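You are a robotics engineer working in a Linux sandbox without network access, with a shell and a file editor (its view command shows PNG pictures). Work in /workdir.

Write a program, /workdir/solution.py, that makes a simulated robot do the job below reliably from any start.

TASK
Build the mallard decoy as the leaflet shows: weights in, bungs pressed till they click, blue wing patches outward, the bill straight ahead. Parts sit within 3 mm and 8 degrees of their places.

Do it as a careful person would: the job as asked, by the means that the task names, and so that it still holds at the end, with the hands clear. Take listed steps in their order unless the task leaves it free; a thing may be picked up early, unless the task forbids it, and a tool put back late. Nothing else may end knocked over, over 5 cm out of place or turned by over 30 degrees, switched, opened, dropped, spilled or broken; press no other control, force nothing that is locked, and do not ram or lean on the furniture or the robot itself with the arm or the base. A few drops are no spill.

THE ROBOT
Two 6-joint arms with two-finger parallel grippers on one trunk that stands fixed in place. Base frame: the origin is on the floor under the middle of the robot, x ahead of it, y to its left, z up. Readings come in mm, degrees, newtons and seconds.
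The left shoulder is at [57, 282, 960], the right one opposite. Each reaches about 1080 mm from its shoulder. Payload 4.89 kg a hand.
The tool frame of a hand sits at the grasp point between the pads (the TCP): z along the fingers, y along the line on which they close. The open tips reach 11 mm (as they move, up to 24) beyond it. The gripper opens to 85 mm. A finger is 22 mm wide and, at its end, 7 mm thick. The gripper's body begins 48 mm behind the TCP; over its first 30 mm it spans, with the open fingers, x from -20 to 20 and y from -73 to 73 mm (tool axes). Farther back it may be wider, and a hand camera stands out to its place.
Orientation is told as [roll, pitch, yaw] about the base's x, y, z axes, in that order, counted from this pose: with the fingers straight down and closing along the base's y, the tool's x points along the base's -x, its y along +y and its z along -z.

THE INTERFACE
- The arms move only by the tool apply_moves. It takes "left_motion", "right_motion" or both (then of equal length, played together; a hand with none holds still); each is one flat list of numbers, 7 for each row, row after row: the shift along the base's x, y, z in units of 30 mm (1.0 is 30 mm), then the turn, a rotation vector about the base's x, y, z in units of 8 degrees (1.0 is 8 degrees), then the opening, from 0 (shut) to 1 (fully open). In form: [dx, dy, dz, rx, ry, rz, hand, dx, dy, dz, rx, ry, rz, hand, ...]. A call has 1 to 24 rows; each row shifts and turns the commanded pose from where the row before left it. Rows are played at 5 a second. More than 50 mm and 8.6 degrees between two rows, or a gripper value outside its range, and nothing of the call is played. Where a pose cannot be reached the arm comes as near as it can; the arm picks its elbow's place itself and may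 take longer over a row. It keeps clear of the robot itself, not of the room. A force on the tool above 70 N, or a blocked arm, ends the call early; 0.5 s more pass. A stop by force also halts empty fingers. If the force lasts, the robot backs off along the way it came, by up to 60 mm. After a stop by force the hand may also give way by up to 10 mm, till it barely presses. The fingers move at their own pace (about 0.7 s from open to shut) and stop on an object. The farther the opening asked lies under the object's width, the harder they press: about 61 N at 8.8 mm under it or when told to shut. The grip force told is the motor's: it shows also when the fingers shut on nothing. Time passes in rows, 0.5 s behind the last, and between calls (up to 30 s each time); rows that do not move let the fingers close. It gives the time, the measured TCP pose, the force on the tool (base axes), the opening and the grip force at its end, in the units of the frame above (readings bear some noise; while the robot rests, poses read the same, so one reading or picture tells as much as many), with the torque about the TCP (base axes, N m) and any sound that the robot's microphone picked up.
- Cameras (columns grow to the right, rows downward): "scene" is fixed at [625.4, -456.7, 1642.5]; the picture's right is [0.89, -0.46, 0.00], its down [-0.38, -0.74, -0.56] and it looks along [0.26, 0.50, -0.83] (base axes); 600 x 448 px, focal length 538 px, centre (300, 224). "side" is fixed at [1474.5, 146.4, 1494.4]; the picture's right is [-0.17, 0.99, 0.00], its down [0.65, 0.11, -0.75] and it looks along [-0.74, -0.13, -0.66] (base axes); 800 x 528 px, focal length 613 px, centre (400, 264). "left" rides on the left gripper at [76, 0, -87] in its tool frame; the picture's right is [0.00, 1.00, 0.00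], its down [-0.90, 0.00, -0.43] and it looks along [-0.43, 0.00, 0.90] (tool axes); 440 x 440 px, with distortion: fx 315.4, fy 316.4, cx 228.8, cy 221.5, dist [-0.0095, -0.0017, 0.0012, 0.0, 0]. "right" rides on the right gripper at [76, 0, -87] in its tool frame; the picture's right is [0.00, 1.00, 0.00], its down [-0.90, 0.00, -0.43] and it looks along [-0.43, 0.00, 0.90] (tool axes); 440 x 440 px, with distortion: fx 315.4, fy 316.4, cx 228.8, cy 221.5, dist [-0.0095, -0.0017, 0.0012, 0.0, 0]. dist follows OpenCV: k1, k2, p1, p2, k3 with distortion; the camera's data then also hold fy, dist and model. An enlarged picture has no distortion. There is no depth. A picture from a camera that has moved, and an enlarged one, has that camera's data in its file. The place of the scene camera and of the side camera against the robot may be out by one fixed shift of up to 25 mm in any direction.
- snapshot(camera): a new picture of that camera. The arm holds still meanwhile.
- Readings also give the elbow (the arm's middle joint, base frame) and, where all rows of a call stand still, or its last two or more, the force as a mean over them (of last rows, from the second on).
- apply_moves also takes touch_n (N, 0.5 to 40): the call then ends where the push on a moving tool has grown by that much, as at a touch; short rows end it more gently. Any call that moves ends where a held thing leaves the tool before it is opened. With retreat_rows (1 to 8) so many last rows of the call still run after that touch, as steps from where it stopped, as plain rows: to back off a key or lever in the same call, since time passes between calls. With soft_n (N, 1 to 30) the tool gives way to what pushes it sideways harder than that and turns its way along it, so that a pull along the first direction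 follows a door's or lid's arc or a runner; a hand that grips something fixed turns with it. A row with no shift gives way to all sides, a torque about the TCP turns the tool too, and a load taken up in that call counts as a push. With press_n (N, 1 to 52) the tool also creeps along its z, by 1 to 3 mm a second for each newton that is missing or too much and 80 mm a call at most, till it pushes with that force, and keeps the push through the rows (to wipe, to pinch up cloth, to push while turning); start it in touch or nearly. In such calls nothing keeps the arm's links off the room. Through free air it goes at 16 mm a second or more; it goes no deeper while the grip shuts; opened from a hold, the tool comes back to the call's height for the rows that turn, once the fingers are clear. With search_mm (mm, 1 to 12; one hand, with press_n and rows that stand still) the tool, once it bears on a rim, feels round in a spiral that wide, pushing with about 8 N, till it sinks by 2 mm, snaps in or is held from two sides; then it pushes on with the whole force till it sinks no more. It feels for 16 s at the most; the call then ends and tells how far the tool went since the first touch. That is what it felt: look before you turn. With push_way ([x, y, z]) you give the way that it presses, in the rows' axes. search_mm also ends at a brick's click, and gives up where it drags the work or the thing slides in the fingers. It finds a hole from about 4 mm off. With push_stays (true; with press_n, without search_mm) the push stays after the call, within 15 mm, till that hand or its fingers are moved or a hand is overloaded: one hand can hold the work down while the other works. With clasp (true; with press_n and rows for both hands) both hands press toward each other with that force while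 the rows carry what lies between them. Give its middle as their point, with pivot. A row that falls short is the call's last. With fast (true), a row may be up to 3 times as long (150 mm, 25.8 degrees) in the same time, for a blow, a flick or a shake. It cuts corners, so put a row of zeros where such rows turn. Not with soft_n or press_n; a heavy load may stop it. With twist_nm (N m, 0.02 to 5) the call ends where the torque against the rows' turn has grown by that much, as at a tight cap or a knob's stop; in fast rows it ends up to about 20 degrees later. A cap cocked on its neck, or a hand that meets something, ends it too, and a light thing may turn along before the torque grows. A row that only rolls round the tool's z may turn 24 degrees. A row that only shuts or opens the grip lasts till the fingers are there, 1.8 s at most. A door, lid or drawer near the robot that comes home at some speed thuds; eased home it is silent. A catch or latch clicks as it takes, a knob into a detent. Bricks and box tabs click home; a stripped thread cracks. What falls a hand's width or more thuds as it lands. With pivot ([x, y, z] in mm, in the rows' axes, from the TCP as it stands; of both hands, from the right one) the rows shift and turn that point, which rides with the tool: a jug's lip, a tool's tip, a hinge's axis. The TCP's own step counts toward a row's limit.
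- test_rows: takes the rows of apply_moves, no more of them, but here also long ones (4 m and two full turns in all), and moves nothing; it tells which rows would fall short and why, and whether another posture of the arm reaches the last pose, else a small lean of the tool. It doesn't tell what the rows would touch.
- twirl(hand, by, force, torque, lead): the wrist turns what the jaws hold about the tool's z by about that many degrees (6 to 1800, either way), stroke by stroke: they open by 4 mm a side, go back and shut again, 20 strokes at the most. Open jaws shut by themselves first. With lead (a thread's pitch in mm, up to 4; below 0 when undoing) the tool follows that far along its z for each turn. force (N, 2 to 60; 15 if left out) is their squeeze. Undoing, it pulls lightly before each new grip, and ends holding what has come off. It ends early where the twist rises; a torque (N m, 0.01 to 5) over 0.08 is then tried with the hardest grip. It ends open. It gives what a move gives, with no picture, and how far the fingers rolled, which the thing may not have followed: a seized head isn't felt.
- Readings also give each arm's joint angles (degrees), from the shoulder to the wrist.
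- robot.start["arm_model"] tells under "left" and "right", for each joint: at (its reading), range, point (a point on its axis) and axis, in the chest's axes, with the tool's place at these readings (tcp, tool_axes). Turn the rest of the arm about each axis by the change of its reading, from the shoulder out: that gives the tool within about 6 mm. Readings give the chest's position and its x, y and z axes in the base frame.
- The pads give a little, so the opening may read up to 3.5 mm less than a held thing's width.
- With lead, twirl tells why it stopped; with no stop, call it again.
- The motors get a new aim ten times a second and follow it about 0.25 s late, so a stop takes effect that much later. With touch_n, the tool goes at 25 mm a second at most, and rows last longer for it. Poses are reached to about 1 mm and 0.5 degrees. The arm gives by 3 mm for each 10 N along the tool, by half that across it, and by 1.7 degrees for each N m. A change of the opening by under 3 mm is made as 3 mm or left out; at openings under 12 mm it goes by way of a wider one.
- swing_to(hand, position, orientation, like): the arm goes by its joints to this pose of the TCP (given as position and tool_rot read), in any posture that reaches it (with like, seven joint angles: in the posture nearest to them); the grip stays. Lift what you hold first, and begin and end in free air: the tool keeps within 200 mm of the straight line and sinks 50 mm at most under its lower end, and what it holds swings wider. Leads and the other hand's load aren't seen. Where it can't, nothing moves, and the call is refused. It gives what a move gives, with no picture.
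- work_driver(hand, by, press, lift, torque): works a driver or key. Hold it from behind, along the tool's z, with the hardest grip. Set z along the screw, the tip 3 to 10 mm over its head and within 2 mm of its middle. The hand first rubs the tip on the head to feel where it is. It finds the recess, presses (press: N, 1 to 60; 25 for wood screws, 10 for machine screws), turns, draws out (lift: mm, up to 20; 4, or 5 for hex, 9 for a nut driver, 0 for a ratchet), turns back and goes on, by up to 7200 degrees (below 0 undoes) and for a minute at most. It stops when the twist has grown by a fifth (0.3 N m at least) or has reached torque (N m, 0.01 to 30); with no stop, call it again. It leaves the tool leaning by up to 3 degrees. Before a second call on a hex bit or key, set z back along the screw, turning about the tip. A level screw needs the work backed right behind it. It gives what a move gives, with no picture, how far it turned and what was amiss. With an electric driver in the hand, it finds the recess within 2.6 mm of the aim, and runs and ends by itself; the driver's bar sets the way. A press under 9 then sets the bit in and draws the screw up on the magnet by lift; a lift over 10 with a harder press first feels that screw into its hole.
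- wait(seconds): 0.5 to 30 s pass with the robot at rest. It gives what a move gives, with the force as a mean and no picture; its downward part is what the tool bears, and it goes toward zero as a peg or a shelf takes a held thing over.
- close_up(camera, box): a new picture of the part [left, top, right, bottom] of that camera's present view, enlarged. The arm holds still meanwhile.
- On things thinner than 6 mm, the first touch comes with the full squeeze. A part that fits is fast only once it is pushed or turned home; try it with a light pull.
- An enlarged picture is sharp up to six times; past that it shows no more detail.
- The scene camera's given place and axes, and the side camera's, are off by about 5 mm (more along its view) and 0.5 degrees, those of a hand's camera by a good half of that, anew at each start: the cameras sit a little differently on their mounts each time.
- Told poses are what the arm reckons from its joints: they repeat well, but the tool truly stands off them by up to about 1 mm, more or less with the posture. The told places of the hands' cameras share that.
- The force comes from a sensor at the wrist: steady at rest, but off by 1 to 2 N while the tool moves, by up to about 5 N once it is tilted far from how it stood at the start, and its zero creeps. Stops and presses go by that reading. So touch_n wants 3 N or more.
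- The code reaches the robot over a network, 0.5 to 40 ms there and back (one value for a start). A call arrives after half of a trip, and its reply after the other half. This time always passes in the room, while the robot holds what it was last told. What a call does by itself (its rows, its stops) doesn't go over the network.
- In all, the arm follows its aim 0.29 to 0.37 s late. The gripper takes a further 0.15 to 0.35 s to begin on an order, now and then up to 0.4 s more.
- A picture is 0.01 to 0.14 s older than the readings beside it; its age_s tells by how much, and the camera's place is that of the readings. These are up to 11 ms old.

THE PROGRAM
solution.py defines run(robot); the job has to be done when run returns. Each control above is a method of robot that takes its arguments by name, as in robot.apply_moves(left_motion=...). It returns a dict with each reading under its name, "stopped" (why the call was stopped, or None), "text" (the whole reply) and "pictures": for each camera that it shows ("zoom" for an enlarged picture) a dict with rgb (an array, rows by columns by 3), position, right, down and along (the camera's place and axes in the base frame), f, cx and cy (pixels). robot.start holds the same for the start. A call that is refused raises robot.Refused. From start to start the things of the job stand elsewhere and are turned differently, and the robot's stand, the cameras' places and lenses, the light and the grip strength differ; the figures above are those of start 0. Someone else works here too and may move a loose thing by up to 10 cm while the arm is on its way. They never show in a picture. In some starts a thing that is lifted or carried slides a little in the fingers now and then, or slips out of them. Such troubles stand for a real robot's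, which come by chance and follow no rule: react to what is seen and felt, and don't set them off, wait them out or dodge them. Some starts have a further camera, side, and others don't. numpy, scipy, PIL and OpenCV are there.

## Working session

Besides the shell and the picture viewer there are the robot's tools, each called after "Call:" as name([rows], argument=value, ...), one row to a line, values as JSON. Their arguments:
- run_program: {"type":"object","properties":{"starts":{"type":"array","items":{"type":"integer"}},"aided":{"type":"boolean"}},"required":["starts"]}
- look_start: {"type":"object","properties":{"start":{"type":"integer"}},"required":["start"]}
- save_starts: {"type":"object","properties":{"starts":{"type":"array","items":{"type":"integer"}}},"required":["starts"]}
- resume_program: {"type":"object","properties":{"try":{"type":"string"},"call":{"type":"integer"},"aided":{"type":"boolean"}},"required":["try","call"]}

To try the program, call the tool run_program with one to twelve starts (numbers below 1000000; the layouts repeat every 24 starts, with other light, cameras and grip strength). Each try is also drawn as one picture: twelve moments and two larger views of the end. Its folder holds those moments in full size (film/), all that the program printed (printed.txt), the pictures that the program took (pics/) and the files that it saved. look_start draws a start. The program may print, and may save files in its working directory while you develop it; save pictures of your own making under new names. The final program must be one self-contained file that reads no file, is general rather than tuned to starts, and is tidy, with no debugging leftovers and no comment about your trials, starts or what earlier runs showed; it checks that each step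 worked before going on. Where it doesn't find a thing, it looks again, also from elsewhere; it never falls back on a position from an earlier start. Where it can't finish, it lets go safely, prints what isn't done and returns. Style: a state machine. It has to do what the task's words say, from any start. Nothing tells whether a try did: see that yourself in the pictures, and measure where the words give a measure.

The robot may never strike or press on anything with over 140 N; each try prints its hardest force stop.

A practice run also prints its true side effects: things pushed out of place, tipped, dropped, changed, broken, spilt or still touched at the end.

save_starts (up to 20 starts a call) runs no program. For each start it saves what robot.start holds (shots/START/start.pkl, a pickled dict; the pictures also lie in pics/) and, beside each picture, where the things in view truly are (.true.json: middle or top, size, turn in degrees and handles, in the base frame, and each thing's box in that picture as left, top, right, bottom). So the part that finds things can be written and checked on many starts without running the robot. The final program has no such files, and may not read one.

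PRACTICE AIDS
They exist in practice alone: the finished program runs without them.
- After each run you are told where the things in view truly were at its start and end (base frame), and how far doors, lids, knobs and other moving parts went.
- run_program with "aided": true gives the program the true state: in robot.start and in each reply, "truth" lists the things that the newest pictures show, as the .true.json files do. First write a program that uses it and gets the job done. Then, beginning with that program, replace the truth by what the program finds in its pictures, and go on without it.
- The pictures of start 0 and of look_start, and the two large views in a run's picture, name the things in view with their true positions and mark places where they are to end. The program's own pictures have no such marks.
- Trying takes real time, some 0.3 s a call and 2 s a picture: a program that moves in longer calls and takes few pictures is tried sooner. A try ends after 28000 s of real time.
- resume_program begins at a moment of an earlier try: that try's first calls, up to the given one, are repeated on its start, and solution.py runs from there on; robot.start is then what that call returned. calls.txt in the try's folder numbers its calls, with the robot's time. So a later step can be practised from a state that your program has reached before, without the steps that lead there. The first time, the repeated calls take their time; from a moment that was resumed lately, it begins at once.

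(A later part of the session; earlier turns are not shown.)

```bash
cd /workdir; cat src/06_planner.py
```

```text
# ---------------------------------------------------------------------------------- planning

MAP_CORNER, MAP_SIZE = np.array([450.0, -800.0]), (900, 1600)    # in cells of 1 mm
PICK_SWEEP, RELEASE_SWEEP = 10, 6    # the fingers open so much wider than the part
APPROACH = 50.0                      # the last stretch down is straight
REGRIP_COST = 7.0


def cells(points):
    index = np.clip(np.rint(points[..., :2] - MAP_CORNER), 0, np.array(MAP_SIZE) - 1).astype(int)
    return index[..., 0], index[..., 1]


def disc(radius):
    return cv2.getStructuringElement(cv2.MORPH_ELLIPSE, (2 * radius + 1,) * 2)


class Relief:
    """How high things stand over each spot of the table, widened by more and more."""

    def __init__(self, ground, things):
        heights = ground.copy()
        for thing in things:
            points = thing.points()
            np.maximum.at(heights, cells(points), points[:, 2].astype(np.float32))
        self.tight = cv2.morphologyEx(cv2.dilate(heights, disc(2)), cv2.MORPH_CLOSE, disc(2))
        self.roomy = cv2.dilate(heights, disc(7))
        self.broad = cv2.dilate(self.roomy, np.ones((2 * LINK_RADIUS - 19,) * 2, np.uint8))

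    def crowding(self, tools, points):
        """A cost for hands that stand close to something; infinite for those that touch it."""
        behind = points[:, 2].max() - points[:, 2]
        costs = [np.zeros(0)]
        for first in range(0, len(tools), 100):
            spread = moved(tools[first:first + 100], points)
            at, heights = cells(spread), spread[..., 2] - 1.2
            room = (heights - self.tight[at] - 0.01 * behind).min(1)
            spare = (heights - self.roomy[at] - 0.07 * behind).min(1)
            costs.append(np.where(room > 0, np.clip(-spare / 3, 0, 3), np.inf))
        return np.concatenate(costs)

    def strikes(self, links):
        return np.any(links[..., 2] - LINK_RADIUS < self.broad[cells(links)], -1)


@dataclass
class Grips:
    """Ways to hold a part: tool poses in its frame, the widths between the pads, and costs."""
    tools: np.ndarray
    widths: np.ndarray
    costs: np.ndarray

    def __getitem__(self, which):
        return Grips(self.tools[which], self.widths[which], self.costs[which])


def pad_points(opening):
    x, z = pad_outline(opening).T
    return np.concatenate([vectors(x, side * (opening / 2 + depth), z) for side in (1, -1) for depth in (0, 6.7)])


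def bite(kind, tools):
    """Where pads that close at these tool poses meet a part: the middle between them, the width,
    and the angle by which their push is off the part's faces."""
    near = norm(kind.shape.points - kind.pinch, axis=1) < 45
    x, y, z = np.moveaxis(moved(inv(tools), kind.shape.points[near]), -1, 0)
    normals = kind.shape.normals[near] @ tools[:, :3, :3]
    beyond = z - finger_tip(kind.width)
    in_reach = (np.abs(x) < 13) & (beyond < 1.5)
    on_pad = np.hypot(np.maximum(np.abs(x) - 6, 0), np.maximum(beyond + 5, 0)) < 3.8
    contacts, faces, spoilt = [], [], False
    for side in (1, -1):
        outmost = np.where(on_pad, side * y, -99).max(1, keepdims=True)
        touching = on_pad & (side * y > outmost - 0.3)
        spoilt |= np.any(in_reach & (side * y > outmost + 2), 1) | (touching.sum(1) == 0)
        contacts.append(np.stack([(v * touching).sum(1) for v in (x, y, z)], -1)
                        / np.maximum(touching.sum(1, keepdims=True), 1))
        faces.append(side * unit((normals * touching[..., None]).sum(1)))
    line = contacts[0] - contacts[1]
    square = np.min([np.sum(unit(line) * face, -1) for face in faces + [(0, 1, 0)]], 0)
    slant = np.where(spoilt, 90, np.degrees(np.arccos(np.clip(square, -1, 1))))
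    return (contacts[0] + contacts[1])[:, 1] / 2, line[:, 1], slant


@lru_cache(maxsize=None)
def grips(kind):
    """The ways to hold an upright part."""
    headings = [0] if kind.is_round else [back + aside for back in (0, 180) for aside in (-24, -12, 0, 12, 24)]
    rolls = (-5, 0, 5) if kind.is_round else (-30, -22, -15, -10, -5, 0, 5, 10, 15, 22, 30)
    pads, found = pad_points(kind.width), []
    for heading, roll in product(headings, rolls):
        tools, costs = [], []
        for pitch, higher in product(range(-45, 46, 5), kind.shallower):
            tool = (shift(*kind.pinch) @ turn(x=roll, z=heading + kind.skew) @ turn(y=pitch) @ FINGERS_DOWN
                    @ shift(x=np.clip(pitch / 8, -4, 4)))
            lowest = moved(tool, pads)[:, 2].min()
            tools.append(tool @ shift(z=(kind.floor + higher - lowest) / tool[2, 2]))
            costs.append((pitch / 20) ** 2 + (roll / (2.5 if kind.is_round else 5)) ** 2 + higher / 2
                         + (min(heading % 180, -heading % 180) / 6) ** 2)
        middles, widths, slants = bite(kind, np.array(tools))
        found += [(tool @ shift(y=middle), width, cost + (max(slant - 8, 0) / 5) ** 2)
                  for tool, middle, width, slant, cost in zip(tools, middles, widths, slants, costs) if slant < 22]
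    return Grips(*map(np.array, zip(*found)))


def spins(count):
    return np.array([turn(z=angle) for angle in np.arange(count) * 360 / count])


def likenesses(kind):
    """The turns that leave a kind of part as it was."""
    return spins(24 if kind.is_round else 1)


def stance_costs(arms, relief, parts, held, sweep):
    """What it costs to come down to a part: for each arm, each pose of the part and each grip."""
    tools = parts[:, None] @ held.tools
    costs = np.array([np.where(relief.strikes(arm.links(tools)), np.inf,
                               arm.strain(tools) + arm.strain(shift(z=APPROACH) @ tools) / 2) for arm in arms])
    widths = np.rint(held.widths / 2) * 2
    for width in np.unique(widths):
        which = np.isfinite(costs).any(0) & (widths == width)
        costs[:, which] += relief.crowding(tools[which], hand_points(width, sweep))
    return costs


@dataclass
class Plan:
    """An arm takes a part with a grip and brings it to the goal: its seat, or a spot to regrip it."""
    arm: Arm
    part: Thing
    grip: np.ndarray
    width: float
    goal: np.ndarray
    final: bool
    cost: float


class World:
    """What is known of the table."""

    def __init__(self, table):
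        self.table = table
        self.ground = np.full(MAP_SIZE, table, np.float32)    # the table and what must stay on it
        self.body = None
        self.loose = []
        self.seated = {}    # for each step that is done, its part's pose on the body

    def things(self, without=None):
        fitted = [Thing(step.kind, self.body.pose @ where) for step, where in self.seated.items()] if self.body else []
        return [thing for thing in [self.body] + self.loose + fitted if thing and thing is not without]

    def blockers(self, without=None):
        return [(thing.kind.shape, thing.pose) for thing in self.things(without)]

    def relief(self, without=None):
        return Relief(self.ground, self.things(without))

    def ceiling(self):
        """Above this height the hand and its load travel freely."""
        return max([self.table + 75] + [thing.points()[:, 2].max() for thing in self.things()]) + 25

    def free_spots(self, part):
        """Upright poses on the clearest spots of the table that both arms reach."""
        clear = cv2.distanceTransform((self.relief(part).tight < self.table + 1).astype(np.uint8), cv2.DIST_L2, 3)
        grid = vectors(*np.meshgrid(np.arange(690, 931, 20), np.arange(-300, 301, 20)), self.table).reshape(-1, 3)
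        room = clear[cells(grid)] - part.kind.shape.radius
        liking = np.minimum(room, 50) - np.abs(grid[:, 1]) / 12 - np.abs(grid[:, 0] - 740) / 12
        spots = []
        for index in np.argsort(-liking):
            if room[index] > 12 and len(spots) < 5 and all(norm(grid[index] - spot) > 70 for spot in spots):
                spots.append(grid[index])
        centred = shift(*-part.kind.shape.middle[:2])
        return np.array([shift(*spot) @ spin @ centred for spot in spots for spin in spins(12)]).reshape(-1, 4, 4)


def plan_transfer(world, part, step, arms, held=None):
    """The cheapest way to bring a part to its seat, or None.  A part in the hand comes with its arm
    and its grip."""
    kind, relief = part.kind, world.relief(part)
    seats = world.body.pose @ step.seat(step.let_go) @ likenesses(kind)
    if held:
        spun, choice = np.eye(4)[None], held[1]
        taking = np.array([[[0.0 if arm is held[0] else np.inf]] for arm in arms])
    else:
        spun, choice = likenesses(kind), grips(kind)
        taking = stance_costs(arms, relief, part.pose @ spun, choice, PICK_SWEEP) + choice.costs
        hand = hand_points(kind.width + PICK_SWEEP)
        hand = hand[hand[:, 2] < finger_tip(kind.width) - 38]
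        taking += Relief(world.ground - 10, [part]).crowding(part.pose @ choice.tools, hand)
    order = np.argsort(taking.min((0, 1)))
    taking, choice = taking[..., order], choice[order]

    def cheapest(goals, giving, final):
        total = taking.min(1)[:, None, :giving.shape[2]] + giving
        arm, goal, grip = np.unravel_index(total.argmin(), total.shape)
        spin = spun[taking[arm, :, grip].argmin()]
        return Plan(arms[arm], part, spin @ choice.tools[grip], choice.widths[grip], goals[goal] @ inv(spin),
                    final, total.min())

    best = cheapest(seats, stance_costs(arms, relief, seats, choice, RELEASE_SWEEP) + choice.costs / 2, True)
    spots = world.free_spots(part) if best.cost > taking.min() + REGRIP_COST else []
    if len(spots):
        seating = stance_costs(arms, relief, seats, grips(kind), RELEASE_SWEEP).min(1) + 1.5 * grips(kind).costs
        good = np.unique(np.argsort(seating)[:, :12])
        again = stance_costs(arms, relief, spots, grips(kind)[good], PICK_SWEEP) + seating[:, None, good]
        giving = stance_costs(arms, relief, spots, choice[:20], PICK_SWEEP) + again.min((0, 2))[:, None]
        best = min(best, cheapest(spots, giving + REGRIP_COST, False), key=lambda plan: plan.cost)
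    return best if np.isfinite(best.cost) else None


def way_out(tool):
    """Two poses that take open fingers clear of a part: along their pads, then straight up."""
    near = shift(*20 * unit(UP - tool[:3, 1] * tool[2, 1])) @ tool
    return near, shift(z=APPROACH - 20) @ near


def route(world, arm, goal):
    """Poses that lead the hand and its load over everything on the table to the goal."""
    relief, ceiling, points = world.relief(), world.ceiling(), arm.points()

    def clear(tool):
        return np.isfinite(arm.strain(tool) + relief.crowding(tool[None], points)[0])

    def raised(tool):
        tool = shift(z=max(ceiling - moved(tool, points)[:, 2].min(), 0)) @ tool
        inward = shift(*5 * unit((arm.shoulder - tool[:3, 3]) * (1, 1, 0)))
        for _ in range(60):
            if clear(tool):
                break
            tool = inward @ tool
        return tool

    step = untwist(inv(arm.pose) @ goal)
    straight = [arm.pose @ twist(step * share) for share in (0.25, 0.5, 0.75)]
    if norm(step[:3]) < 40 and norm(step[3:]) < 20 and all(map(clear, straight)):
        return [goal]
    first, last = (arm.joints(raised(tool))[0] for tool in (arm.pose, goal))
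    count = int(np.abs(last - first).max() / 7) + 2
    return [raised(arm.tool_at(joints)) for joints in np.linspace(first, last, count)] + [goal]
```

```bash
cd /workdir; cat src/07_machine.py; cat dev/hooks.py dev/aid.py dev/lib.py dev/resume.sh dev/show.py
```

```text
# ---------------------------------------------------------------------------------- the state machine

class State(Enum):
    CALIBRATE = auto()
    SURVEY = auto()
    PLAN = auto()
    FETCH = auto()
    GRASP = auto()
    CARRY = auto()
    ALIGN = auto()
    SEAT = auto()
    SET_DOWN = auto()
    PRESS = auto()
    CHECK = auto()
    FINISH = auto()
    GIVE_UP = auto()
    END = auto()


MOST_VISITS = 6    # to any one state within one step
SQUARE_ON = pose([[0, -1, 0], [-1, 0, 0], [0, 0, -1]])    # a camera that looks straight down


class Builder:
    """Each state is the method of its name, and returns the next state."""

    def __init__(self, robot):
        self.robot = robot
        self.arms = [Arm(robot, "left"), Arm(robot, "right")]
        self.world = World(740.0)
        self.steps = list(STEPS)
        self.job = None
        self.visits = Counter()

    def run(self, state=State.CALIBRATE):
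        while state is not State.END:
            self.visits[len(self.steps), state] += 1
            if self.visits[len(self.steps), state] > MOST_VISITS:
                state = State.GIVE_UP
            note(f"== {state.name} {self.steps[0].kind.name if self.steps else ''}", self)  # dev
            state = getattr(self, state.name.lower())()

    # ------------------------------------------------------------------ moves and looks

    def travel(self, arm, goal, opening=None):
        for other in self.arms:
            if other is not arm and apart(other.pose, other.parking)[0] > 20:
                other.move(*route(self.world, other, other.parking))
        return arm.move(*route(self.world, arm, goal), opening=opening, rest=2)

    def let_go(self):
        """Opens the fingers and takes them clear; returns the part as it was left."""
        arm = self.job.arm
        part, arm.load = arm.carried(), None
        arm.move(opening=arm.opening + RELEASE_SWEEP, rest=2)
        arm.move(*way_out(arm.pose), pace=15, rest=2)
        return part

    def measure_load(self, arm, view):
        """Fits the held part, also where it has slid in the fingers; tells whether it is there."""
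        part = arm.carried()
        pivot = arm.pose @ shift(z=finger_tip(arm.opening) - 6)
        snug, slid = (fit_outline([(view, part.kind.shape)], part.pose, doubt, pivot)
                      for doubt in ((0.5, 0.4, 0.5, 1.0, 1.0, 1.5), (3, 0.5, 3, 3, 10, 4)))
        fit = slid if slid.support > snug.support + 0.1 else snug
        note(f"load: snug {snug.support:.2f} {untwist(inv(pivot) @ snug.pose @ inv(part.pose) @ pivot)} slid {slid.support:.2f} {untwist(inv(pivot) @ slid.pose @ inv(part.pose) @ pivot)} n {fit.count}", view=view, fit=(part.kind, fit.pose))  # dev
        arm.load.pose = inv(arm.pose) @ fit.pose
        return fit.support > 0.3

    def measure_body(self, arm, view, doubt):
        body = self.world.body
        others = self.world.blockers(body) + ([(arm.load.kind.shape, arm.carried().pose)] if arm.load else [])
        pivot = body.pose @ self.steps[0].seat(DECK)
        fit = fit_outline([(view, BODY.shape)], body.pose, (doubt, doubt, 1, 0.15, 0.15, doubt / 2), pivot, others)
        note(f"body: {fit.support:.2f} n {fit.count} {untwist(inv(pivot) @ fit.pose @ inv(body.pose) @ pivot)}", view=view, fit=(BODY, fit.pose, others))  # dev
        if fit.support > 0.45:
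            body.pose = fit.pose
        return fit.support > 0.45

    def look_at_seat(self, arm, reach):
        around_seat = moved(self.world.body.pose @ self.steps[0].seat(DECK), reach * np.r_[np.eye(3)[:2], -np.eye(3)[:2]])
        return arm.look(np.r_[around_seat, arm.carried().points()] if arm.load else around_seat)

    def over_seat(self, height):
        """The tool pose that holds the load over its seat, its underside at this height."""
        arm = self.job.arm
        held = inv(self.world.body.pose) @ arm.carried().pose
        heading = np.degrees(np.arctan2(held[1, 0], held[0, 0])) if arm.load.kind.is_round else 0
        return self.world.body.pose @ self.steps[0].seat(height) @ turn(z=heading) @ inv(arm.load.pose)

    def load_height(self):
        return (inv(self.world.body.pose) @ self.job.arm.carried().pose)[2, 3]

    # ------------------------------------------------------------------ states

    def calibrate(self):
        for arm in self.arms:
            ok = arm.calibrate()
            note(f"calibrated {ok} {untwist(inv(arm.told_mount) @ arm.mount)} told {untwist(inv(NOMINAL_MOUNT) @ arm.told_mount)}")  # dev
        return State.SURVEY

    def survey(self):
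        views = []
        for arm in self.arms:
            for y, heading in ((400, -8), (230, -18), (60, -30)):
                camera = shift(860, arm.side * y, 1190) @ turn(z=arm.side * heading) @ SQUARE_ON
                self.travel(arm, camera @ inv(arm.mount))
                views.append(arm.look())
                note("survey", view=views[-1])  # dev
        aided_survey(self)  # dev
        return State.CARRY if self.job and self.job.arm.load else State.PLAN

    def plan(self):
        if not self.steps:
            return State.FINISH
        step = self.steps[0]
        plans = [plan_transfer(self.world, part, step, self.arms) for part in self.world.loose if part.kind is step.kind]
        plans = [plan for plan in plans if plan]
        if not plans:
            return State.SURVEY
        self.job = min(plans, key=lambda plan: plan.cost)
        note(f"plan {self.job.arm.name} final {self.job.final} cost {self.job.cost:.1f} part {untwist(self.job.part.pose)} grip {untwist(self.job.grip @ inv(FINGERS_DOWN))}")  # dev
        return State.FETCH

    def fetch(self):
        arm, part = self.job.arm, self.job.part
        self.travel(arm, way_out(part.pose @ self.job.grip)[1], self.job.width + PICK_SWEEP)
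        view = arm.look(part.points(), margin=14)
        doubt = (5, 5, 1.5, 0.2, 0.2, 0 if part.kind.is_round else 5)
        fit = fit_outline([(view, part.kind.shape)], part.pose, doubt, shift(*part.middle()), self.world.blockers(part))
        note(f"fetch: {fit.support:.2f} n {fit.count} {untwist(inv(part.pose) @ fit.pose)}", view=view, fit=(part.kind, fit.pose, self.world.blockers(part)))  # dev
        if fit.support < 0.45:
            return State.SURVEY
        distance, angle = apart(part.pose, fit.pose)
        part.pose = fit.pose
        return State.PLAN if distance > 4 or angle > 4 else State.GRASP

    def grasp(self):
        arm, part = self.job.arm, self.job.part
        tool = part.pose @ self.job.grip
        near, hover = way_out(tool)
        if arm.move(hover, near, tool, pace=10, touch_n=6, rest=2):
            note(f"at grasp: off {untwist(inv(tool) @ arm.pose)} force {arm.force}")  # dev
            grip = inv(part.pose) @ arm.pose
            arm.move(opening=0)
            note(f"shut: {arm.opening} of {self.job.width:.1f} force {arm.force} {untwist(inv(tool) @ arm.pose)}")  # dev
            if abs(arm.opening - self.job.width) < 3.5:
                self.world.loose.remove(part)
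                arm.load = Thing(part.kind, inv(grip))
                arm.move(shift(z=APPROACH) @ arm.pose, pace=15, rest=2)
                return State.CARRY
            arm.move(opening=self.job.width + PICK_SWEEP)
        note(f"grasp failed: {arm.stopped}")  # dev
        arm.move(*way_out(arm.pose), pace=15)
        return State.PLAN

    def holds(self, arm):
        if arm.opening < self.job.width - 6:
            note(f"LOST: {arm.opening} at {arm.pose[:3, 3]}")  # dev
            arm.load = None
        return arm.load is not None

    def carry(self):
        arm, step = self.job.arm, self.steps[0]
        if not self.holds(arm):
            return State.SURVEY
        self.measure_load(arm, arm.look(arm.carried().points()))
        grip = Grips(inv(arm.load.pose)[None], np.array([arm.opening]), np.zeros(1))
        plan = plan_transfer(self.world, arm.carried(), step, self.arms, (arm, grip)) or self.job
        self.job = plan
        lift = step.meets - step.let_go + 35 if plan.final else 35
        self.travel(arm, shift(z=lift) @ plan.goal @ plan.grip)
        note(f"carried: {arm.stopped} {arm.opening}")  # dev
        if not self.holds(arm):
            return State.SURVEY
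        return State.ALIGN if plan.final else State.SET_DOWN

    def align(self):
        arm, step = self.job.arm, self.steps[0]
        if not self.measure_body(arm, arm.look(), 4):
            return State.SURVEY
        for _ in range(3):
            arm.move(self.over_seat(step.meets + 7), pace=15, rest=2)
            if not self.holds(arm):
                return State.SURVEY
            view = self.look_at_seat(arm, 45)
            self.measure_load(arm, view)
            if not self.measure_body(arm, view, 1.5):
                return State.SURVEY
            distance, angle = apart(arm.pose, self.over_seat(step.meets + 7))
            note(f"align off {distance:.2f} {angle:.2f}")  # dev
            if distance < 1.5 and angle < 2:
                break
        return State.SEAT

    def seat(self):
        arm, step = self.job.arm, self.steps[0]
        arm.move(self.over_seat(step.meets + 3), rest=2)
        note(f"over: {untwist(inv(self.world.body.pose @ step.seat(DECK)) @ arm.carried().pose)}")  # dev
        touched = arm.lower(self.load_height() - step.let_go + 3)
        note(f"seat: touched {touched} height {self.load_height() - DECK:.2f} want {step.let_go - DECK} F {arm.force}")  # dev
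        if step.kind is BUNG:
            arm.press(52)
        elif touched:
            arm.press(15)
        view = self.look_at_seat(arm, 45)
        self.measure_load(arm, view)
        self.measure_body(arm, view, 1.5)
        note(f"seated at {untwist(inv(self.world.body.pose @ step.seat(DECK)) @ arm.carried().pose)}")  # dev
        if self.load_height() > step.meets - 2.5:
            arm.move(shift(z=20) @ arm.pose, pace=10)
            return State.ALIGN
        self.let_go()
        self.world.seated[step] = step.seat()
        return State.CHECK

    def set_down(self):
        arm = self.job.arm
        self.measure_load(arm, arm.look(arm.carried().points()))
        arm.move(shift(z=5) @ self.job.goal @ inv(arm.load.pose), pace=15, rest=2)
        touched = arm.lower(9, 4)
        note(f"set down: {touched} {untwist(arm.carried().pose)}")  # dev
        self.world.loose.append(self.let_go())
        return State.PLAN

    def check(self):
        arm, step = self.job.arm, self.steps[0]
        part = Thing(step.kind, self.world.body.pose @ step.seat())
        del self.world.seated[step]
        view = self.look_at_seat(arm, 70)
        self.world.seated[step] = step.seat()
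        self.measure_body(arm, view, 1.5)
        del self.world.seated[step]
        part.pose = self.world.body.pose @ step.seat()
        fit = fit_outline([(view, step.kind.shape)], part.pose, (1, 1, 3, 1, 1, 0 if step.kind.is_round else 2), None, self.world.blockers())
        note(f"check: {fit.support:.2f} n {fit.count} {untwist(inv(part.pose) @ fit.pose)}", view=view, fit=(part.kind, fit.pose, self.world.blockers()))  # dev
        self.world.seated[step] = step.seat()
        self.steps.pop(0)
        return State.PLAN

    def finish(self):
        for arm in self.arms:
            self.travel(arm, arm.parking)
        print("The decoy is built.")
        return State.END

    def give_up(self):
        print("Not done:", ", ".join(step.kind.name for step in self.steps))
        return State.END


def run(robot):
    Builder(robot).run()


# dev hooks
import pickle, time, traceback
np.set_printoptions(precision=2, suppress=True, linewidth=200)
RECORDS, LAST = [], {'truth': [], 'calls': 0, 'time': 0, 'all': {}}
class Spy:
    def __init__(s, robot): s.r = robot; s.start = robot.start; s.Refused = robot.Refused
    def __getattr__(s, name):
        def call(**k):
            r = getattr(s.r, name)(**k); LAST['calls'] += 1; LAST['time'] = r.get('time_s', LAST['time'])
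            if r.get('pictures'): LAST['truth'] = r.get('truth') or []; LAST['picture'] = list(r['pictures'].values())[0]
            if r.get('stopped') and 'as much as was asked' not in r['stopped']: print('      !! stopped:', r['stopped'])
            for line in r['text'].split('\n'):
                if any(w in line.lower() for w in ('sound', 'click', 'thud', 'heard')): print('      ~~', line[:300])
            return r
        return call
def note(text, builder=None, view=None, fit=None):
    if builder: STATES.setdefault(LAST['calls'], (text.split()[1], freeze(builder)))
    if builder: text += f"   [call {LAST['calls']} t {LAST['time']} cpu {time.process_time():.0f}]"
    if view is not None:
        p = LAST['picture']
        RECORDS.append(dict(text=text, call=LAST['calls'], png=cv2.imencode('.png', p['rgb'])[1], f=p['f'], cx=p['cx'], cy=p['cy'], camera=view.camera, tool=view.in_the_way[0][1],
            opening=[a.opening for a in LAST['builder'].arms if np.allclose(a.pose, view.in_the_way[0][1], atol=30)][0], truth=LAST['truth'],
            fit=fit and (fit[0].name, fit[1], [([k.name for k in ALL if k.shape is s][0], w) for s, w in (fit[2] if len(fit) > 2 else [])])))
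        text = f"#{len(RECORDS) - 1} " + text
    print(text if builder else '    ' + text, flush=True)
ALL = (BODY, BLOCK, WEIGHT, BUNG, TAIL, LEFT_WING, RIGHT_WING, DOWEL, RING, HEAD)
def aided_survey(b):
    seen = []
    for r in RECORDS[-6:][::-1]:
        for t in r['truth']:
            if not any(t['name'] == o['name'] and norm(np.subtract(t['centre'], o['centre'])) < 5 for o in seen): seen.append(t)
    for t in seen:
        if t['tilt'] > 3 and t['name'] in NAMES: print('    TILTED', t); raise RuntimeError('tilted')
    things = true_things(seen); w = b.world
    w.body = [t for t in things if t.kind is BODY][0]
    w.loose = [t for t in things if t.kind is not BODY and not any(st.kind is t.kind and norm((inv(w.body.pose) @ t.pose)[:2, 3] - st.place) < 4 for st in w.seated) and (t.kind is BLOCK or any(s.kind is t.kind for s in b.steps))]
    w.ground[:] = 740; true_leaflet(seen, w.ground)
import io, zlib, base64
STATES = {}
def _known(spy):
    d = {('k', k.name): k for k in ALL}; d.update({('s', i): s for i, s in enumerate(STEPS)}); d[('r', 0)] = spy
    d.update({('c', c.__name__): c for c in (Arm, World, Thing, Plan, Builder, State)})
    return d
def freeze(b):
    ids = {id(v): k for k, v in _known(b.robot).items()}; f = io.BytesIO()
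    class P(pickle.Pickler):
        def persistent_id(s, o): return ids.get(id(o))
        def reducer_override(s, o):
            if type(o) is State: return getattr, (State, o.name)
            if type(o) is dict or isinstance(o, type): return NotImplemented
            return NotImplemented
    for a in b.arms: a.reply = {k: v for k, v in a.reply.items() if k != 'pictures'}; a.lens = dict(a.lens, rgb=np.zeros((440, 1)))
    P(f).dump(b); return zlib.compress(f.getvalue(), 1)
def thaw(blob, spy):
    d = _known(spy)
    class U(pickle.Unpickler):
        def persistent_load(s, k): return d[tuple(k)]
    return U(io.BytesIO(zlib.decompress(blob))).load()
RESUME = None
def experiment(b): return None
def run(robot):
    spy = Spy(robot)
    try:
        if RESUME:
            b = thaw(base64.b64decode(RESUME[2]), spy); LAST['builder'] = b; LAST['calls'] = RESUME[0]; b.visits.clear()
            state = experiment(b) or State[RESUME[1]]
            b.run(state)
        else:
            b = LAST['builder'] = Builder(spy); b.run()
    except Exception: print(traceback.format_exc())
    finally: pickle.dump(RECORDS, open('records.pkl', 'wb')); pickle.dump(STATES, open('states.pkl', 'wb'))
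NAMES={'decoy body':(BODY,(0,0,0)),'dowel block':(BLOCK,(0,0,0)),'ballast weight':(WEIGHT,(0,0,0)),'wooden bung':(BUNG,(0,0,0)),'decoy tail':(TAIL,(17.7,0,0)),'left wing':(LEFT_WING,(26.92,.33,0)),'right wing':(RIGHT_WING,(26.92,-.33,0)),'neck dowel':(DOWEL,(0,0,0)),'neck ring':(RING,(0,0,0)),'decoy head':(HEAD,(-30,0,0))}
def true_things(truth):
    out=[]
    for t in truth:
        if t['name'] in NAMES:
            k,o=NAMES[t['name']]; out.append(Thing(k,shift(t['centre'][0],t['centre'][1],t['foot_top_z'][0])@turn(z=t['yaw'])@shift(*o)))
    return out
def true_leaflet(truth,ground):
    for t in truth:
        if t['name']=='decoy leaflet':
            P=vectors(*np.meshgrid(np.arange(MAP_SIZE[0])+MAP_CORNER[0],np.arange(MAP_SIZE[1])+MAP_CORNER[1],indexing='ij'),0)
            L=moved(inv(shift(*t['centre'][:2])@turn(z=t['yaw']+90)),P.reshape(-1,3)).reshape(P.shape)
            ground+=np.where(np.abs(L[...,1])<205,np.clip((L[...,0]+85)*2.7,0,270),0).astype(np.float32)
import glob,pickle,time,sys
for _f in sorted(glob.glob('/workdir/src/0[1-8]*.py')): exec(compile(open(_f).read(),_f,'exec'))
sys.path.insert(0,'/workdir/dev')
from mont import mont
np.set_printoptions(precision=2,suppress=True,linewidth=200)
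def overlay(view,shape,where,others=(),k=2,im=None):
    if im is None: im=cv2.resize(np.clip(view.image,0,255).astype(np.uint8),None,fx=k,fy=k,interpolation=cv2.INTER_CUBIC)
    sc=Scan(view,shape,where,where,1,others)
    if len(sc.points):
        o,t=sc.nearest(.35)
        for u,a,b in zip(view.pixels(sc.points),o,t):
            cv2.circle(im,tuple((((u+.5)*k-.5)*16).astype(int).tolist()),22,(0,255,0) if b>.15 and abs(a)<max(.3,.8*sc.pixel) else (255,0,0),-1,cv2.LINE_AA,4)
    return im
#!/bin/bash
# resume.sh RUN CALL [extra]
cd /workdir; dev/build.sh dev $3
python3 - <<PY
import pickle,base64,glob
S=pickle.load(open(glob.glob('runs/*$1')[-1]+'/states.pkl','rb')); n,b=S[$2]
open('solution.py','a').write(f"\nRESUME = ($2, {n!r}, {base64.b64encode(b)!r})\n"); print(n,len(b))
PY
# show.py RUN i j k ... : overlays of records
exec(open('/workdir/dev/lib.py').read())
ALL = {k.name:k for k in (BODY, BLOCK, WEIGHT, BUNG, TAIL, LEFT_WING, RIGHT_WING, DOWEL, RING, HEAD)}
def view_of(r):
    return View(dict(rgb=cv2.imdecode(r['png'],1),f=r['f'],cx=r['cx'],cy=r['cy']),r['camera'],[(hand_shape(round(r['opening'])),r['tool'])])
def load(run): return pickle.load(open(glob.glob(f'/workdir/runs/*{run}')[-1]+'/records.pkl','rb'))
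if __name__=='__main__':
    R=load(sys.argv[1]); ims=[]; labs=[]
    for a in sys.argv[2:]:
        r=R[int(a.rstrip('r'))]; v=view_of(r)
        ims.append(overlay(v,ALL[r['fit'][0]].shape,r['fit'][1],[(ALL[n].shape,w) for n,w in r['fit'][2]]) if r['fit'] and a[-1]!='r' else v.image.astype(np.uint8)); labs.append(a+' '+r['text'][:40])
    mont(ims,'/tmp/m.png',min(len(ims),3 if len(ims) in (5,6,9) else 4),600 if len(ims)<7 else 480,labs)
```

View /workdir/start0/pics/000_scene.png

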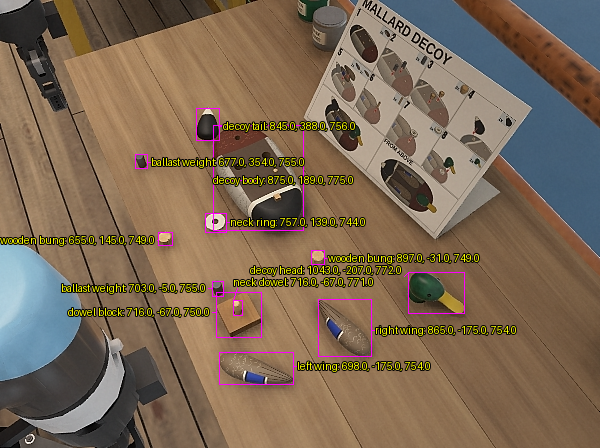

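```bash
cd /workdir; ls runs/012_start5 runs/012_start5/* | head -60; cat runs/012_start5/printed.txt | head -250
```

```text
runs/012_start5/calls.txt
runs/012_start5/film.png
runs/012_start5/printed.txt
runs/012_start5/records.pkl
runs/012_start5/solution.py

runs/012_start5:
calls.txt
film
film.png
pics
printed.txt
records.pkl
solution.py

runs/012_start5/film:
00_0s.png
01_28s.png
02_52s.png
03_79s.png
04_103s.png
05_125s.png
06_158s.png
07_189s.png
08_243s.png
09_313s.png
10_374s.png
11_452s.png

runs/012_start5/pics:
000_left.json
000_left.png
000_right.json
000_right.png
000_scene.json
000_scene.png
000_side.json
000_side.png
002_zoom.json
002_zoom.png
004_zoom.json
004_zoom.png
005_zoom.json
005_zoom.png
008_zoom.json
008_zoom.png
009_zoom.json
009_zoom.png
011_zoom.json
011_zoom.png
013_zoom.json
013_zoom.png
014_zoom.json
014_zoom.png
017_zoom.json
017_zoom.png
018_zoom.json
018_zoom.png
023_zoom.json
023_zoom.png
== CALIBRATE weight   [call 0 t 0 cpu 1]
    calibrated True [-0.49 -0.65 -2.87 -0.1  -0.07 -0.16] told [ 0.23  0.48 -0.55  0.03  0.05 -0.03]
    calibrated True [ 2.94  2.21  1.03  0.32  0.07 -0.16] told [ 0.02 -0.87  0.32  0.    0.08 -0.04]
== SURVEY weight   [call 16 t 12.8 cpu 2]
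    #0 survey
    #1 survey
    #2 survey
    #3 survey
    #4 survey
    #5 survey
== PLAN weight   [call 33 t 51.5 cpu 3]
    plan left final True cost 0.7 part [776. 363. 740.   0.   0. -20.] grip [ -1.81   0.    42.46   0.   -10.     0.  ]
== FETCH weight   [call 33 t 51.5 cpu 4]
    #6 fetch: 0.85 n 290 [-0.34  0.93 -0.84 -0.02  0.03 -0.  ]
== GRASP weight   [call 37 t 66.2 cpu 5]
    at grasp: off [-0.28  0.17 -0.23 -0.11  0.27  0.1 ] force [0.1 0.4 0.5]
    shut: 17.6 of 17.5 force [0.1 0.4 0.6] [-0.34  0.3  -0.22 -0.11  0.27  0.1 ]
== CARRY weight   [call 40 t 73.2 cpu 5]
    #7 load: snug 1.00 [-0.    0.21 -0.01 -0.05 -0.21  0.13] slid 1.00 [ 0.01  0.2  -0.02  0.01 -0.23  0.41] n 223
    carried: None 17.6
== ALIGN weight   [call 42 t 78.8 cpu 5]
    #8 body: 0.96 n 378 [-0.9   0.72 -0.54  0.02 -0.01  0.07]
    #9 load: snug 0.89 [-0.01  0.02  0.03  0.04  0.02  0.02] slid 0.89 [-0.03  0.02  0.05  0.05  0.03  0.03] n 223
    #10 body: 1.00 n 67 [-0.    0.03 -0.04 -0.01 -0.01  0.05]
    align off 1.00 0.11
== SEAT weight   [call 45 t 80.5 cpu 5]
    over: [-0.39 -0.23  3.81  0.12  0.03 60.06]
    seat: touched False height -14.79 want -12.0 F [-0.6 -0.1 -1.1]
    #11 load: snug 0.62 [ 0.05  0.   -0.07  0.05  0.07  0.01] slid 0.62 [ 0.42  0.01 -0.53  0.    0.38  0.13] n 223
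    #12 body: 0.96 n 48 [ 0.22 -0.12  0.02  0.   -0.02 -0.04]
    seated at [ -0.32  -0.21 -14.83   0.03   0.08  60.08]
== CHECK weight   [call 50 t 88.0 cpu 6]
    #13 body: 0.99 n 173 [-0.08  0.   -0.05 -0.01 -0.02 -0.03]
    #14 check: 0.00 n 0 [-0.  0.  0.  0. -0. -0.]
== PLAN weight   [call 51 t 88.0 cpu 6]
    plan left final True cost 0.8 part [967. 152. 740.   0.   0. 119.] grip [   1.97    1.97   42.62  -17.65   -7.31 -134.05]
== FETCH weight   [call 51 t 88.0 cpu 6]
    #15 fetch: 0.91 n 292 [ 0.91 -0.74 -1.07 -0.05  0.05 -0.  ]
== GRASP weight   [call 53 t 91.7 cpu 6]
    at grasp: off [-0.1  -0.54 -0.13 -0.15 -0.03  0.19] force [0.  0.3 0.3]
    shut: 17.6 of 17.5 force [0.2 0.6 0.6] [-0.12 -0.44 -0.33  0.15 -0.13  0.19]
== CARRY weight   [call 56 t 98.6 cpu 6]
    #16 load: snug 0.99 [ 0.13 -0.48  0.14 -0.64  0.01  0.16] slid 0.99 [ 0.1  -0.42  0.17 -1.11  0.02 -1.47] n 226
    carried: None 17.6
== ALIGN weight   [call 58 t 103.2 cpu 7]
    #17 body: 0.96 n 307 [-0.13  0.04  0.17  0.    0.03 -0.01]
    #18 load: snug 0.92 [ 0.05 -0.02 -0.1  -0.05  0.02  0.04] slid 0.92 [ 0.09 -0.02 -0.16 -0.02  0.    0.1 ] n 226
    #19 body: 0.81 n 104 [-0.03  0.06 -0.33 -0.   -0.03 -0.15]
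    align off 0.60 0.07
== SEAT weight   [call 61 t 104.9 cpu 7]
    over: [ -0.39  -0.39   2.43  -0.01   0.08 120.38]
    seat: touched False height -14.17 want -12.0 F [0.3 0.8 0. ]
    #20 load: snug 0.59 [ 0.05  0.   -0.01  0.01  0.08 -0.01] slid 0.58 [ 0.24  0.01 -0.24  0.    0.21 -0.06] n 203
    #21 body: 0.75 n 75 [-0.03 -0.16 -0.03 -0.01 -0.03  0.02]
    seated at [ -0.49  -0.28 -14.27   0.13   0.15 120.35]
== CHECK weight   [call 66 t 112.1 cpu 7]
    #22 body: 0.87 n 238 [-0.13  0.22  0.29 -0.   -0.03  0.08]
    #23 check: 0.00 n 0 [-0.  0.  0.  0.  0.  0.]
== PLAN bung   [call 67 t 112.1 cpu 7]
    plan left final True cost 0.6 part [ 876.  283.  740.   -0.   -0. -153.] grip [-2.39 -0.64 35.71  1.31 -9.94 14.96]
== FETCH bung   [call 67 t 112.1 cpu 9]
    #24 fetch: 0.95 n 627 [-0.35 -1.05 -0.63 -0.01  0.01  0.  ]
== GRASP bung   [call 69 t 118.5 cpu 9]
    at grasp: off [ 0.08  0.12  0.06 -0.41 -0.01  0.  ] force [0.3 0.3 0.8]
    shut: 23.5 of 23.8 force [0.2 0.4 1. ] [ 0.14  0.19 -0.05 -0.41 -0.01  0.  ]
== CARRY bung   [call 72 t 125.4 cpu 9]
    #25 load: snug 0.90 [ 0.07  0.23  0.16 -0.08 -0.18  0.04] slid 0.89 [ 0.05  0.23  0.19 -0.09 -0.2   0.05] n 509
    carried: None 23.5
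== ALIGN bung   [call 74 t 131.2 cpu 9]
    #26 body: 0.96 n 375 [ 0.16 -0.08 -0.14  0.03  0.05  0.06]
    #27 load: snug 0.95 [-0.    0.06  0.03  0.04  0.05 -0.01] slid 0.95 [-0.01  0.06  0.04  0.01  0.05 -0.15] n 476
    #28 body: 1.00 n 49 [ 0.13  0.13 -0.05 -0.01 -0.01 -0.04]
    align off 0.25 0.15
== SEAT bung   [call 77 t 132.9 cpu 10]
    over: [-0.33 -0.19  3.19 -0.14  0.19 44.84]
    seat: touched True height -1.71 want -9.0 F [ 0.2 -0.1  0.2]
    press 52: F [-7.9  2.7 38.9] z 825.7 []
      after: F [-7.6  2.4 38.9] z 825.7
      after: F [-4.7  0.2 24.5] z 825.7
      after: F [-3.1 -0.2 16.6] z 825.7
    #29 load: snug 0.23 [-0.7  -0.28 -0.42  0.13  0.55 -0.07] slid 0.81 [ 0.42  0.04 -5.41 -0.27  4.67 -0.11] n 402
    #30 body: 0.90 n 49 [-0.12 -0.01 -0.08  0.01 -0.01  0.08]
    seated at [-0.13 -0.34 -4.97 -2.75  3.82 44.81]
== CHECK bung   [call 89 t 149.1 cpu 10]
    #31 body: 0.93 n 145 [-0.05  0.08  0.06 -0.03 -0.02 -0.04]
    #32 check: 0.72 n 333 [ 0.29  0.64  3.8  -1.03  0.96  0.  ]
== PLAN bung   [call 90 t 149.1 cpu 10]
    plan left final True cost 0.4 part [965. 202. 740.   0.   0.  54.] grip [ -0.64   2.39  35.71  -6.54  -8.53 -74.8 ]
== FETCH bung   [call 90 t 149.1 cpu 11]
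    #33 fetch: 0.92 n 627 [ 1.11  0.62 -0.58  0.02 -0.01  0.  ]
== GRASP bung   [call 92 t 153.1 cpu 11]
    at grasp: off [ 0.91 -0.34  0.68  0.23 -0.01  0.1 ] force [1.1 0.  0.4]
    shut: 23.5 of 23.8 force [0.8 0.3 0.5] [ 0.9  -0.34  0.58  0.23 -0.01  0.1 ]
== CARRY bung   [call 95 t 160.2 cpu 11]
    #34 load: snug 0.93 [ 0.23 -0.4   0.5  -0.03  0.03 -0.  ] slid 0.93 [ 0.17 -0.41  0.58 -0.08 -0.01 -0.29] n 505
    carried: None 23.5
== SET_DOWN bung   [call 97 t 166.0 cpu 12]
    #35 load: snug 0.91 [-0.06 -0.02  0.08 -0.   -0.09 -0.04] slid 0.91 [-0.08 -0.02  0.12 -0.04 -0.11 -0.27] n 503
    set down: True [710.26   0.43 739.32   0.02  -0.23  -0.22]
== PLAN bung   [call 102 t 173.3 cpu 13]
    plan right final True cost 0.0 part [710.26   0.43 739.32   0.02  -0.23  -0.22] grip [-0.    0.   34.97  0.    0.    0.  ]
== FETCH bung   [call 102 t 173.3 cpu 14]
    #36 fetch: 1.00 n 616 [-0.43 -0.35  0.79 -0.03  0.05  0.  ]
== GRASP bung   [call 105 t 185.7 cpu 14]
    at grasp: off [ 0.52  0.31 -0.23 -0.11 -0.12  0.08] force [-0.8 -1.   0.2]
    shut: 24.1 of 23.8 force [-0.7 -1.   0.4] [ 0.52  0.31 -0.33 -0.11 -0.12  0.08]
== CARRY bung   [call 108 t 192.8 cpu 14]
    #37 load: snug 0.94 [ 0.16  0.35  0.07  0.03 -0.07  0.13] slid 0.94 [ 0.16  0.35  0.06  0.03 -0.07  0.5 ] n 518
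    carried: None 24.1
== ALIGN bung   [call 110 t 197.6 cpu 15]
    #38 body: 0.95 n 315 [ 0.35 -0.83  1.04  0.07  0.04 -0.01]
    #39 load: snug 0.90 [ 0.1  -0.02 -0.13 -0.15 -0.04 -0.07] slid 0.90 [ 0.14 -0.02 -0.18 -0.18 -0.01 -0.47] n 425
    #40 body: 0.72 n 81 [-0.2  -0.15 -0.15  0.02 -0.01  0.06]
    align off 0.37 0.21
== SEAT bung   [call 113 t 199.2 cpu 15]
    over: [-0.01  0.22  3.02  0.03 -0.21  0.51]
    seat: touched True height -2.18 want -9.0 F [-0.2 -0.7  0. ]
      ~~ heard: snap
    press 52: F [-11.   -6.3  42.3] z 825.5 ['heard: snap']
      after: F [-10.7  -6.4  42.4] z 825.5
      after: F [-5.8 -4.  26.4] z 825.5
      after: F [-3.3 -2.9 16. ] z 825.5
    #41 load: snug 0.80 [-0.57 -0.01 -1.54  0.26 -0.71 -0.01] slid 0.80 [-0.24  0.01 -2.03  0.32 -0.35 -0.18] n 379
    #42 body: 0.73 n 67 [ 0.09  0.22  0.11  0.01 -0.01  0.02]
    seated at [ 0.42 -0.01 -9.32 -0.06 -0.67  0.29]
== CHECK bung   [call 125 t 215.1 cpu 15]
    #43 body: 0.78 n 145 [ 0.08 -0.15  0.05  0.   -0.03 -0.05]
    #44 check: 0.84 n 253 [-0.29  0.06  0.53 -0.    0.08 -0.  ]
== PLAN tail   [call 126 t 215.1 cpu 16]
    plan left final True cost 0.8 part [ 857.17  199.53  740.     -0.     -0.   -162.  ] grip [ -4.19   0.01  24.27 -15.69   0.   179.32]
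== FETCH tail   [call 126 t 215.1 cpu 17]
    #45 fetch: 1.00 n 245 [-0.07 -1.18 -0.48  0.01  0.02 -0.47]
== GRASP tail   [call 131 t 230.8 cpu 17]
    at grasp: off [-0.38 -0.07 -0.39  0.12 -0.08 -0.17] force [0.4 0.6 0.3]
    shut: 49.6 of 49.6 force [0.  0.6 0.4] [-0.43 -0.1  -0.7   0.12 -0.08 -0.17]
== CARRY tail   [call 134 t 238.7 cpu 17]
    #46 load: snug 0.97 [ 0.09 -0.06  0.21  0.05  0.2   0.03] slid 0.97 [ 0.09 -0.04  0.2   0.16  0.27  0.12] n 170
    carried: None 49.6
== ALIGN tail   [call 136 t 242.9 cpu 18]
    #47 body: 0.97 n 248 [-0.22  0.98 -0.51  0.03  0.02 -0.09]
    #48 load: snug 0.92 [-0.05 -0.09  0.02  0.24  0.26 -0.1 ] slid 0.92 [-0.02 -0.05 -0.08  1.01  0.66  0.35] n 170
    #49 body: 0.98 n 93 [-0.07 -0.19 -0.24 -0.    0.02  0.09]
    align off 0.31 0.55
== SEAT tail   [call 139 t 244.6 cpu 18]
    over: [ 0.28 -0.41 13.38 -0.14  0.13  0.23]
    seat: touched False height 0.40 want 0.0 F [2.1 0.2 5.2]
    #50 load: snug 0.95 [-0.06  0.03  0.06 -0.06  0.13  0.1 ] slid 0.96 [-0.07  0.03  0.05 -0.12  0.2   0.06] n 169
    #51 body: 0.95 n 81 [-0.01  0.09  0.   -0.    0.02 -0.03]
    seated at [-0.13 -0.07  0.28  0.11 -0.17  0.2 ]
== CHECK tail   [call 144 t 252.2 cpu 18]
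    #52 body: 0.91 n 179 [ 0.06 -0.12  0.14 -0.03  0.08  0.08]
    #53 check: 0.94 n 198 [-0.28  0.11  0.05  0.26  0.21  0.39]
== PLAN left wing   [call 145 t 252.2 cpu 18]
    plan right final True cost 1.2 part [ 750.04 -384.17  740.      0.      0.     14.  ] grip [-1.38  0.03 25.82 -0.17 15.    1.29]
== FETCH left wing   [call 145 t 252.2 cpu 20]
    #54 fetch: 0.83 n 212 [ 0.48  0.65  0.5  -0.01 -0.03  0.21]
== GRASP left wing   [call 148 t 264.7 cpu 20]
    at grasp: off [-0.65 -0.17 -0.26 -0.04 -0.07  0.11] force [-0.2 -0.1  0.7]
    shut: 40.9 of 40.8 force [-0.1 -0.3  0.6] [-0.69 -0.29 -0.37 -0.04 -0.07  0.11]
== CARRY left wing   [call 151 t 272.4 cpu 20]
    #55 load: snug 0.83 [-0.11 -0.05  0.14 -0.02 -0.41  0.43] slid 0.78 [-0.35 -0.    0.44 -0.2  -0.57  0.43] n 183
    carried: None 40.9
== ALIGN left wing   [call 153 t 278.2 cpu 20]
    #56 body: 0.97 n 238 [ 0.27 -1.03  0.71 -0.01  0.01 -0.18]
    #57 load: snug 0.85 [ 0.08  0.03 -0.14 -0.16 -0.03 -0.05] slid 0.84 [ 0.15  0.03 -0.27 -0.22 -0.01 -0.1 ] n 182
    #58 body: 0.98 n 170 [ 0.09 -0.05  0.15  0.01 -0.04 -0.06]
    align off 0.60 0.22
== SEAT left wing   [call 156 t 279.8 cpu 21]
    over: [-0.33  0.42 13.22 -0.03 -0.25  0.02]
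    seat: touched True height 3.62 want 0.0 F [ 0.3 -0.6  0.8]
    press 15: F [-3.2 -3.2 14.8] z 830.8 []
      after: F [-3.  -3.3 14.6] z 830.8
      after: F [-2.3 -3.2  9.9] z 830.7
      after: F [-2.4 -3.2  6.5] z 830.7
    #59 load: snug 0.88 [-0.14 -0.02 -0.01 -0.17  0.78  0.08] slid 0.87 [-0.19 -0.02 -0.08 -0.27  1.13  0.08] n 182
    #60 body: 0.96 n 132 [-0.28  0.06  0.25 -0.03  0.    0.14]
    seated at [-0.08  0.79  3.09  0.07  0.54 -0.14]
== CHECK left wing   [call 168 t 295.6 cpu 21]
    #61 body: 0.86 n 104 [-0.1   0.28 -0.29 -0.01 -0.    0.05]
    #62 check: 0.65 n 192 [ 1.1   0.61  3.47 -0.59  0.    0.16]
== PLAN right wing   [call 169 t 295.6 cpu 21]
    plan right final True cost 2.2 part [ 874.67 -233.21  740.      0.      0.     85.  ] grip [ -4.04  -1.67  27.14  -0.09  -7.79 178.53]
== FETCH right wing   [call 169 t 295.6 cpu 22]
    #63 fetch: 0.83 n 203 [ 1.8   0.79  0.77 -0.02  0.01  0.51]
== GRASP right wing   [call 171 t 300.0 cpu 23]
    at grasp: off [-0.36  0.33 -0.22  0.22 -0.09  0.02] force [-0.1 -1.  -0.5]
    shut: 41.2 of 41.0 force [ 0.2 -1.2  0.3] [-0.36  0.31 -0.41  0.22 -0.09  0.02]
== CARRY right wing   [call 174 t 306.9 cpu 23]
    #64 load: snug 0.90 [-0.12  0.31  0.14 -0.48  0.2   0.06] slid 0.87 [-0.17  0.33  0.22 -0.75  0.19  0.04] n 142
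    carried: None 41.2
== ALIGN right wing   [call 177 t 314.5 cpu 23]
    #65 body: 0.91 n 176 [-0.04  0.44  0.32  0.04  0.03 -0.03]
    #66 load: snug 0.85 [ 0.12 -0.01 -0.09  0.16 -0.18  0.13] slid 0.85 [ 0.14 -0.   -0.11  0.25 -0.18  0.14] n 141
    #67 body: 0.90 n 82 [-0.14 -0.3   0.07  0.01 -0.   -0.01]
    align off 0.73 0.36
== SEAT right wing   [call 180 t 316.2 cpu 23]
    over: [ 0.38 -0.4  12.59 -0.24 -0.01 -0.22]
    seat: touched True height 0.29 want 0.0 F [-0.8 -0.5  0.6]
    press 15: F [-4.2 -2.  14.4] z 829.3 []
      after: F [-3.7 -1.9 14.6] z 829.3
      after: F [-1.8 -1.2  8.8] z 829.3
      after: F [-1.8 -1.1  7. ] z 829.3
    #68 load: snug 0.91 [-0.02 -0.   -0.01  0.13  0.06  0.  ] slid 0.91 [-0.01 -0.   -0.02  0.19  0.08  0.01] n 142
    #69 body: 0.87 n 61 [-0.02  0.13  0.05  0.    0.   -0.02]
    seated at [-0.01  0.21  0.17  0.02 -0.07 -0.12]
== CHECK right wing   [call 192 t 331.9 cpu 23]
    #70 body: 0.86 n 111 [ 0.02  0.26 -0.34  0.01  0.01  0.07]
    #71 check: 0.88 n 151 [-0.16  0.31  0.35  0.01 -0.03 -0.13]
== PLAN dowel   [call 193 t 331.9 cpu 24]
    plan right final True cost 0.0 part [ 702. -149.  746.   -0.   -0.  -91.] grip [-0.    0.   56.81  0.    0.    0.  ]
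== FETCH dowel   [call 193 t 331.9 cpu 24]
    #72 fetch: 0.97 n 167 [-0.67  0.17  0.33  0.04  0.02  0.  ]
== GRASP dowel   [call 196 t 339.8 cpu 24]
    at grasp: off [ 0.43 -0.75  0.74  0.14 -0.02 -0.1 ] force [-0.2 -0.4  0.5]
    shut: 12.0 of 11.8 force [-0.1 -0.3  0.5] [ 0.43 -0.75  0.74  0.14  0.08 -0.1 ]
== CARRY dowel   [call 199 t 346.7 cpu 24]
    #73 load: snug 0.79 [-0.02 -0.77  0.03 -0.4  -0.4   0.08] slid 0.80 [-0.02 -0.78  0.03 -0.43 -0.42  0.36] n 179
    carried: None 12.0
== ALIGN dowel   [call 201 t 350.1 cpu 25]
    #74 body: 0.93 n 185 [ 0.26 -0.53 -0.42 -0.01  0.06 -0.14]
    #75 load: snug 0.93 [ 0.01 -0.04  0.09  0.1  -0.    0.01] slid 0.93 [-0.18 -0.04  0.34  0.11  0.11 -0.22] n 179
    #76 body: 0.99 n 76 [-0.07  0.09  0.54 -0.01 -0.01  0.13]
    align off 1.26 0.30
== SEAT dowel   [call 204 t 351.7 cpu 25]
    over: [ 0.1   0.34  3.16  0.27 -0.16 -0.26]
    seat: touched True height -2.04 want -26.0 F [ 0.6 -0.3  0.7]
    press 15: F [-3.6 -1.3 14.6] z 851.9 []
      after: F [-3.4 -1.2 14.6] z 851.9
      after: F [-2.2 -0.7  9.3] z 851.9
      after: F [-1.5 -0.3  5.7] z 851.9
    #77 load: snug 0.64 [-0.    0.01  0.03  0.4   0.29 -0.02] slid 0.79 [-1.58 -0.1   1.59  0.87 -1.58  0.2 ] n 175
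    #78 body: 0.95 n 74 [-0.11 -0.04  0.18  0.   -0.01  0.02]
    seated at [ 2.68  0.09 -7.63 -0.61 -1.73 -0.48]
== CHECK dowel   [call 216 t 366.9 cpu 25]
    #79 body: 0.89 n 155 [ 0.14 -0.13 -0.63 -0.01  0.05 -0.14]
    #80 check: 0.40 n 139 [-0.53  0.57 -0.34 -0.25 -0.39 -0.  ]
== PLAN ring   [call 217 t 366.9 cpu 25]
    plan right final True cost 0.1 part [ 728.  182.  740.   -0.   -0. -139.] grip [  0.94  -0.55  25.12   6.54  -1.75 149.88]
== FETCH ring   [call 217 t 366.9 cpu 26]
    #81 fetch: 0.97 n 781 [-0.37 -1.04  0.56  0.03  0.04  0.  ]
== GRASP ring   [call 220 t 375.6 cpu 26]
    at grasp: off [-0.39  0.11  0.32 -0.11  0.05  0.  ] force [ 0.3 -1.3  0.1]
    shut: 40.3 of 40.7 force [ 0.  -1.1  0.2] [-0.41  0.11  0.12 -0.11  0.05  0.  ]
== CARRY ring   [call 223 t 382.5 cpu 26]
    #82 load: snug 0.95 [ 0.11  0.16  0.28  0.02 -0.13 -0.  ] slid 0.95 [ 0.09  0.15  0.32  0.02 -0.17  0.01] n 621
    carried: None 40.3
== ALIGN ring   [call 225 t 386.6 cpu 26]
    #83 body: 0.78 n 183 [-2.33  0.02  1.14  0.01 -0.01 -0.39]
    #84 load: snug 0.93 [ 0.05  0.01 -0.12 -0.03  0.06  0.09] slid 0.92 [ 0.07  0.01 -0.15 -0.    0.09  0.44] n 623
    #85 body: 0.79 n 43 [ 2.13  0.43 -0.99  0.   -0.01  0.42]
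```

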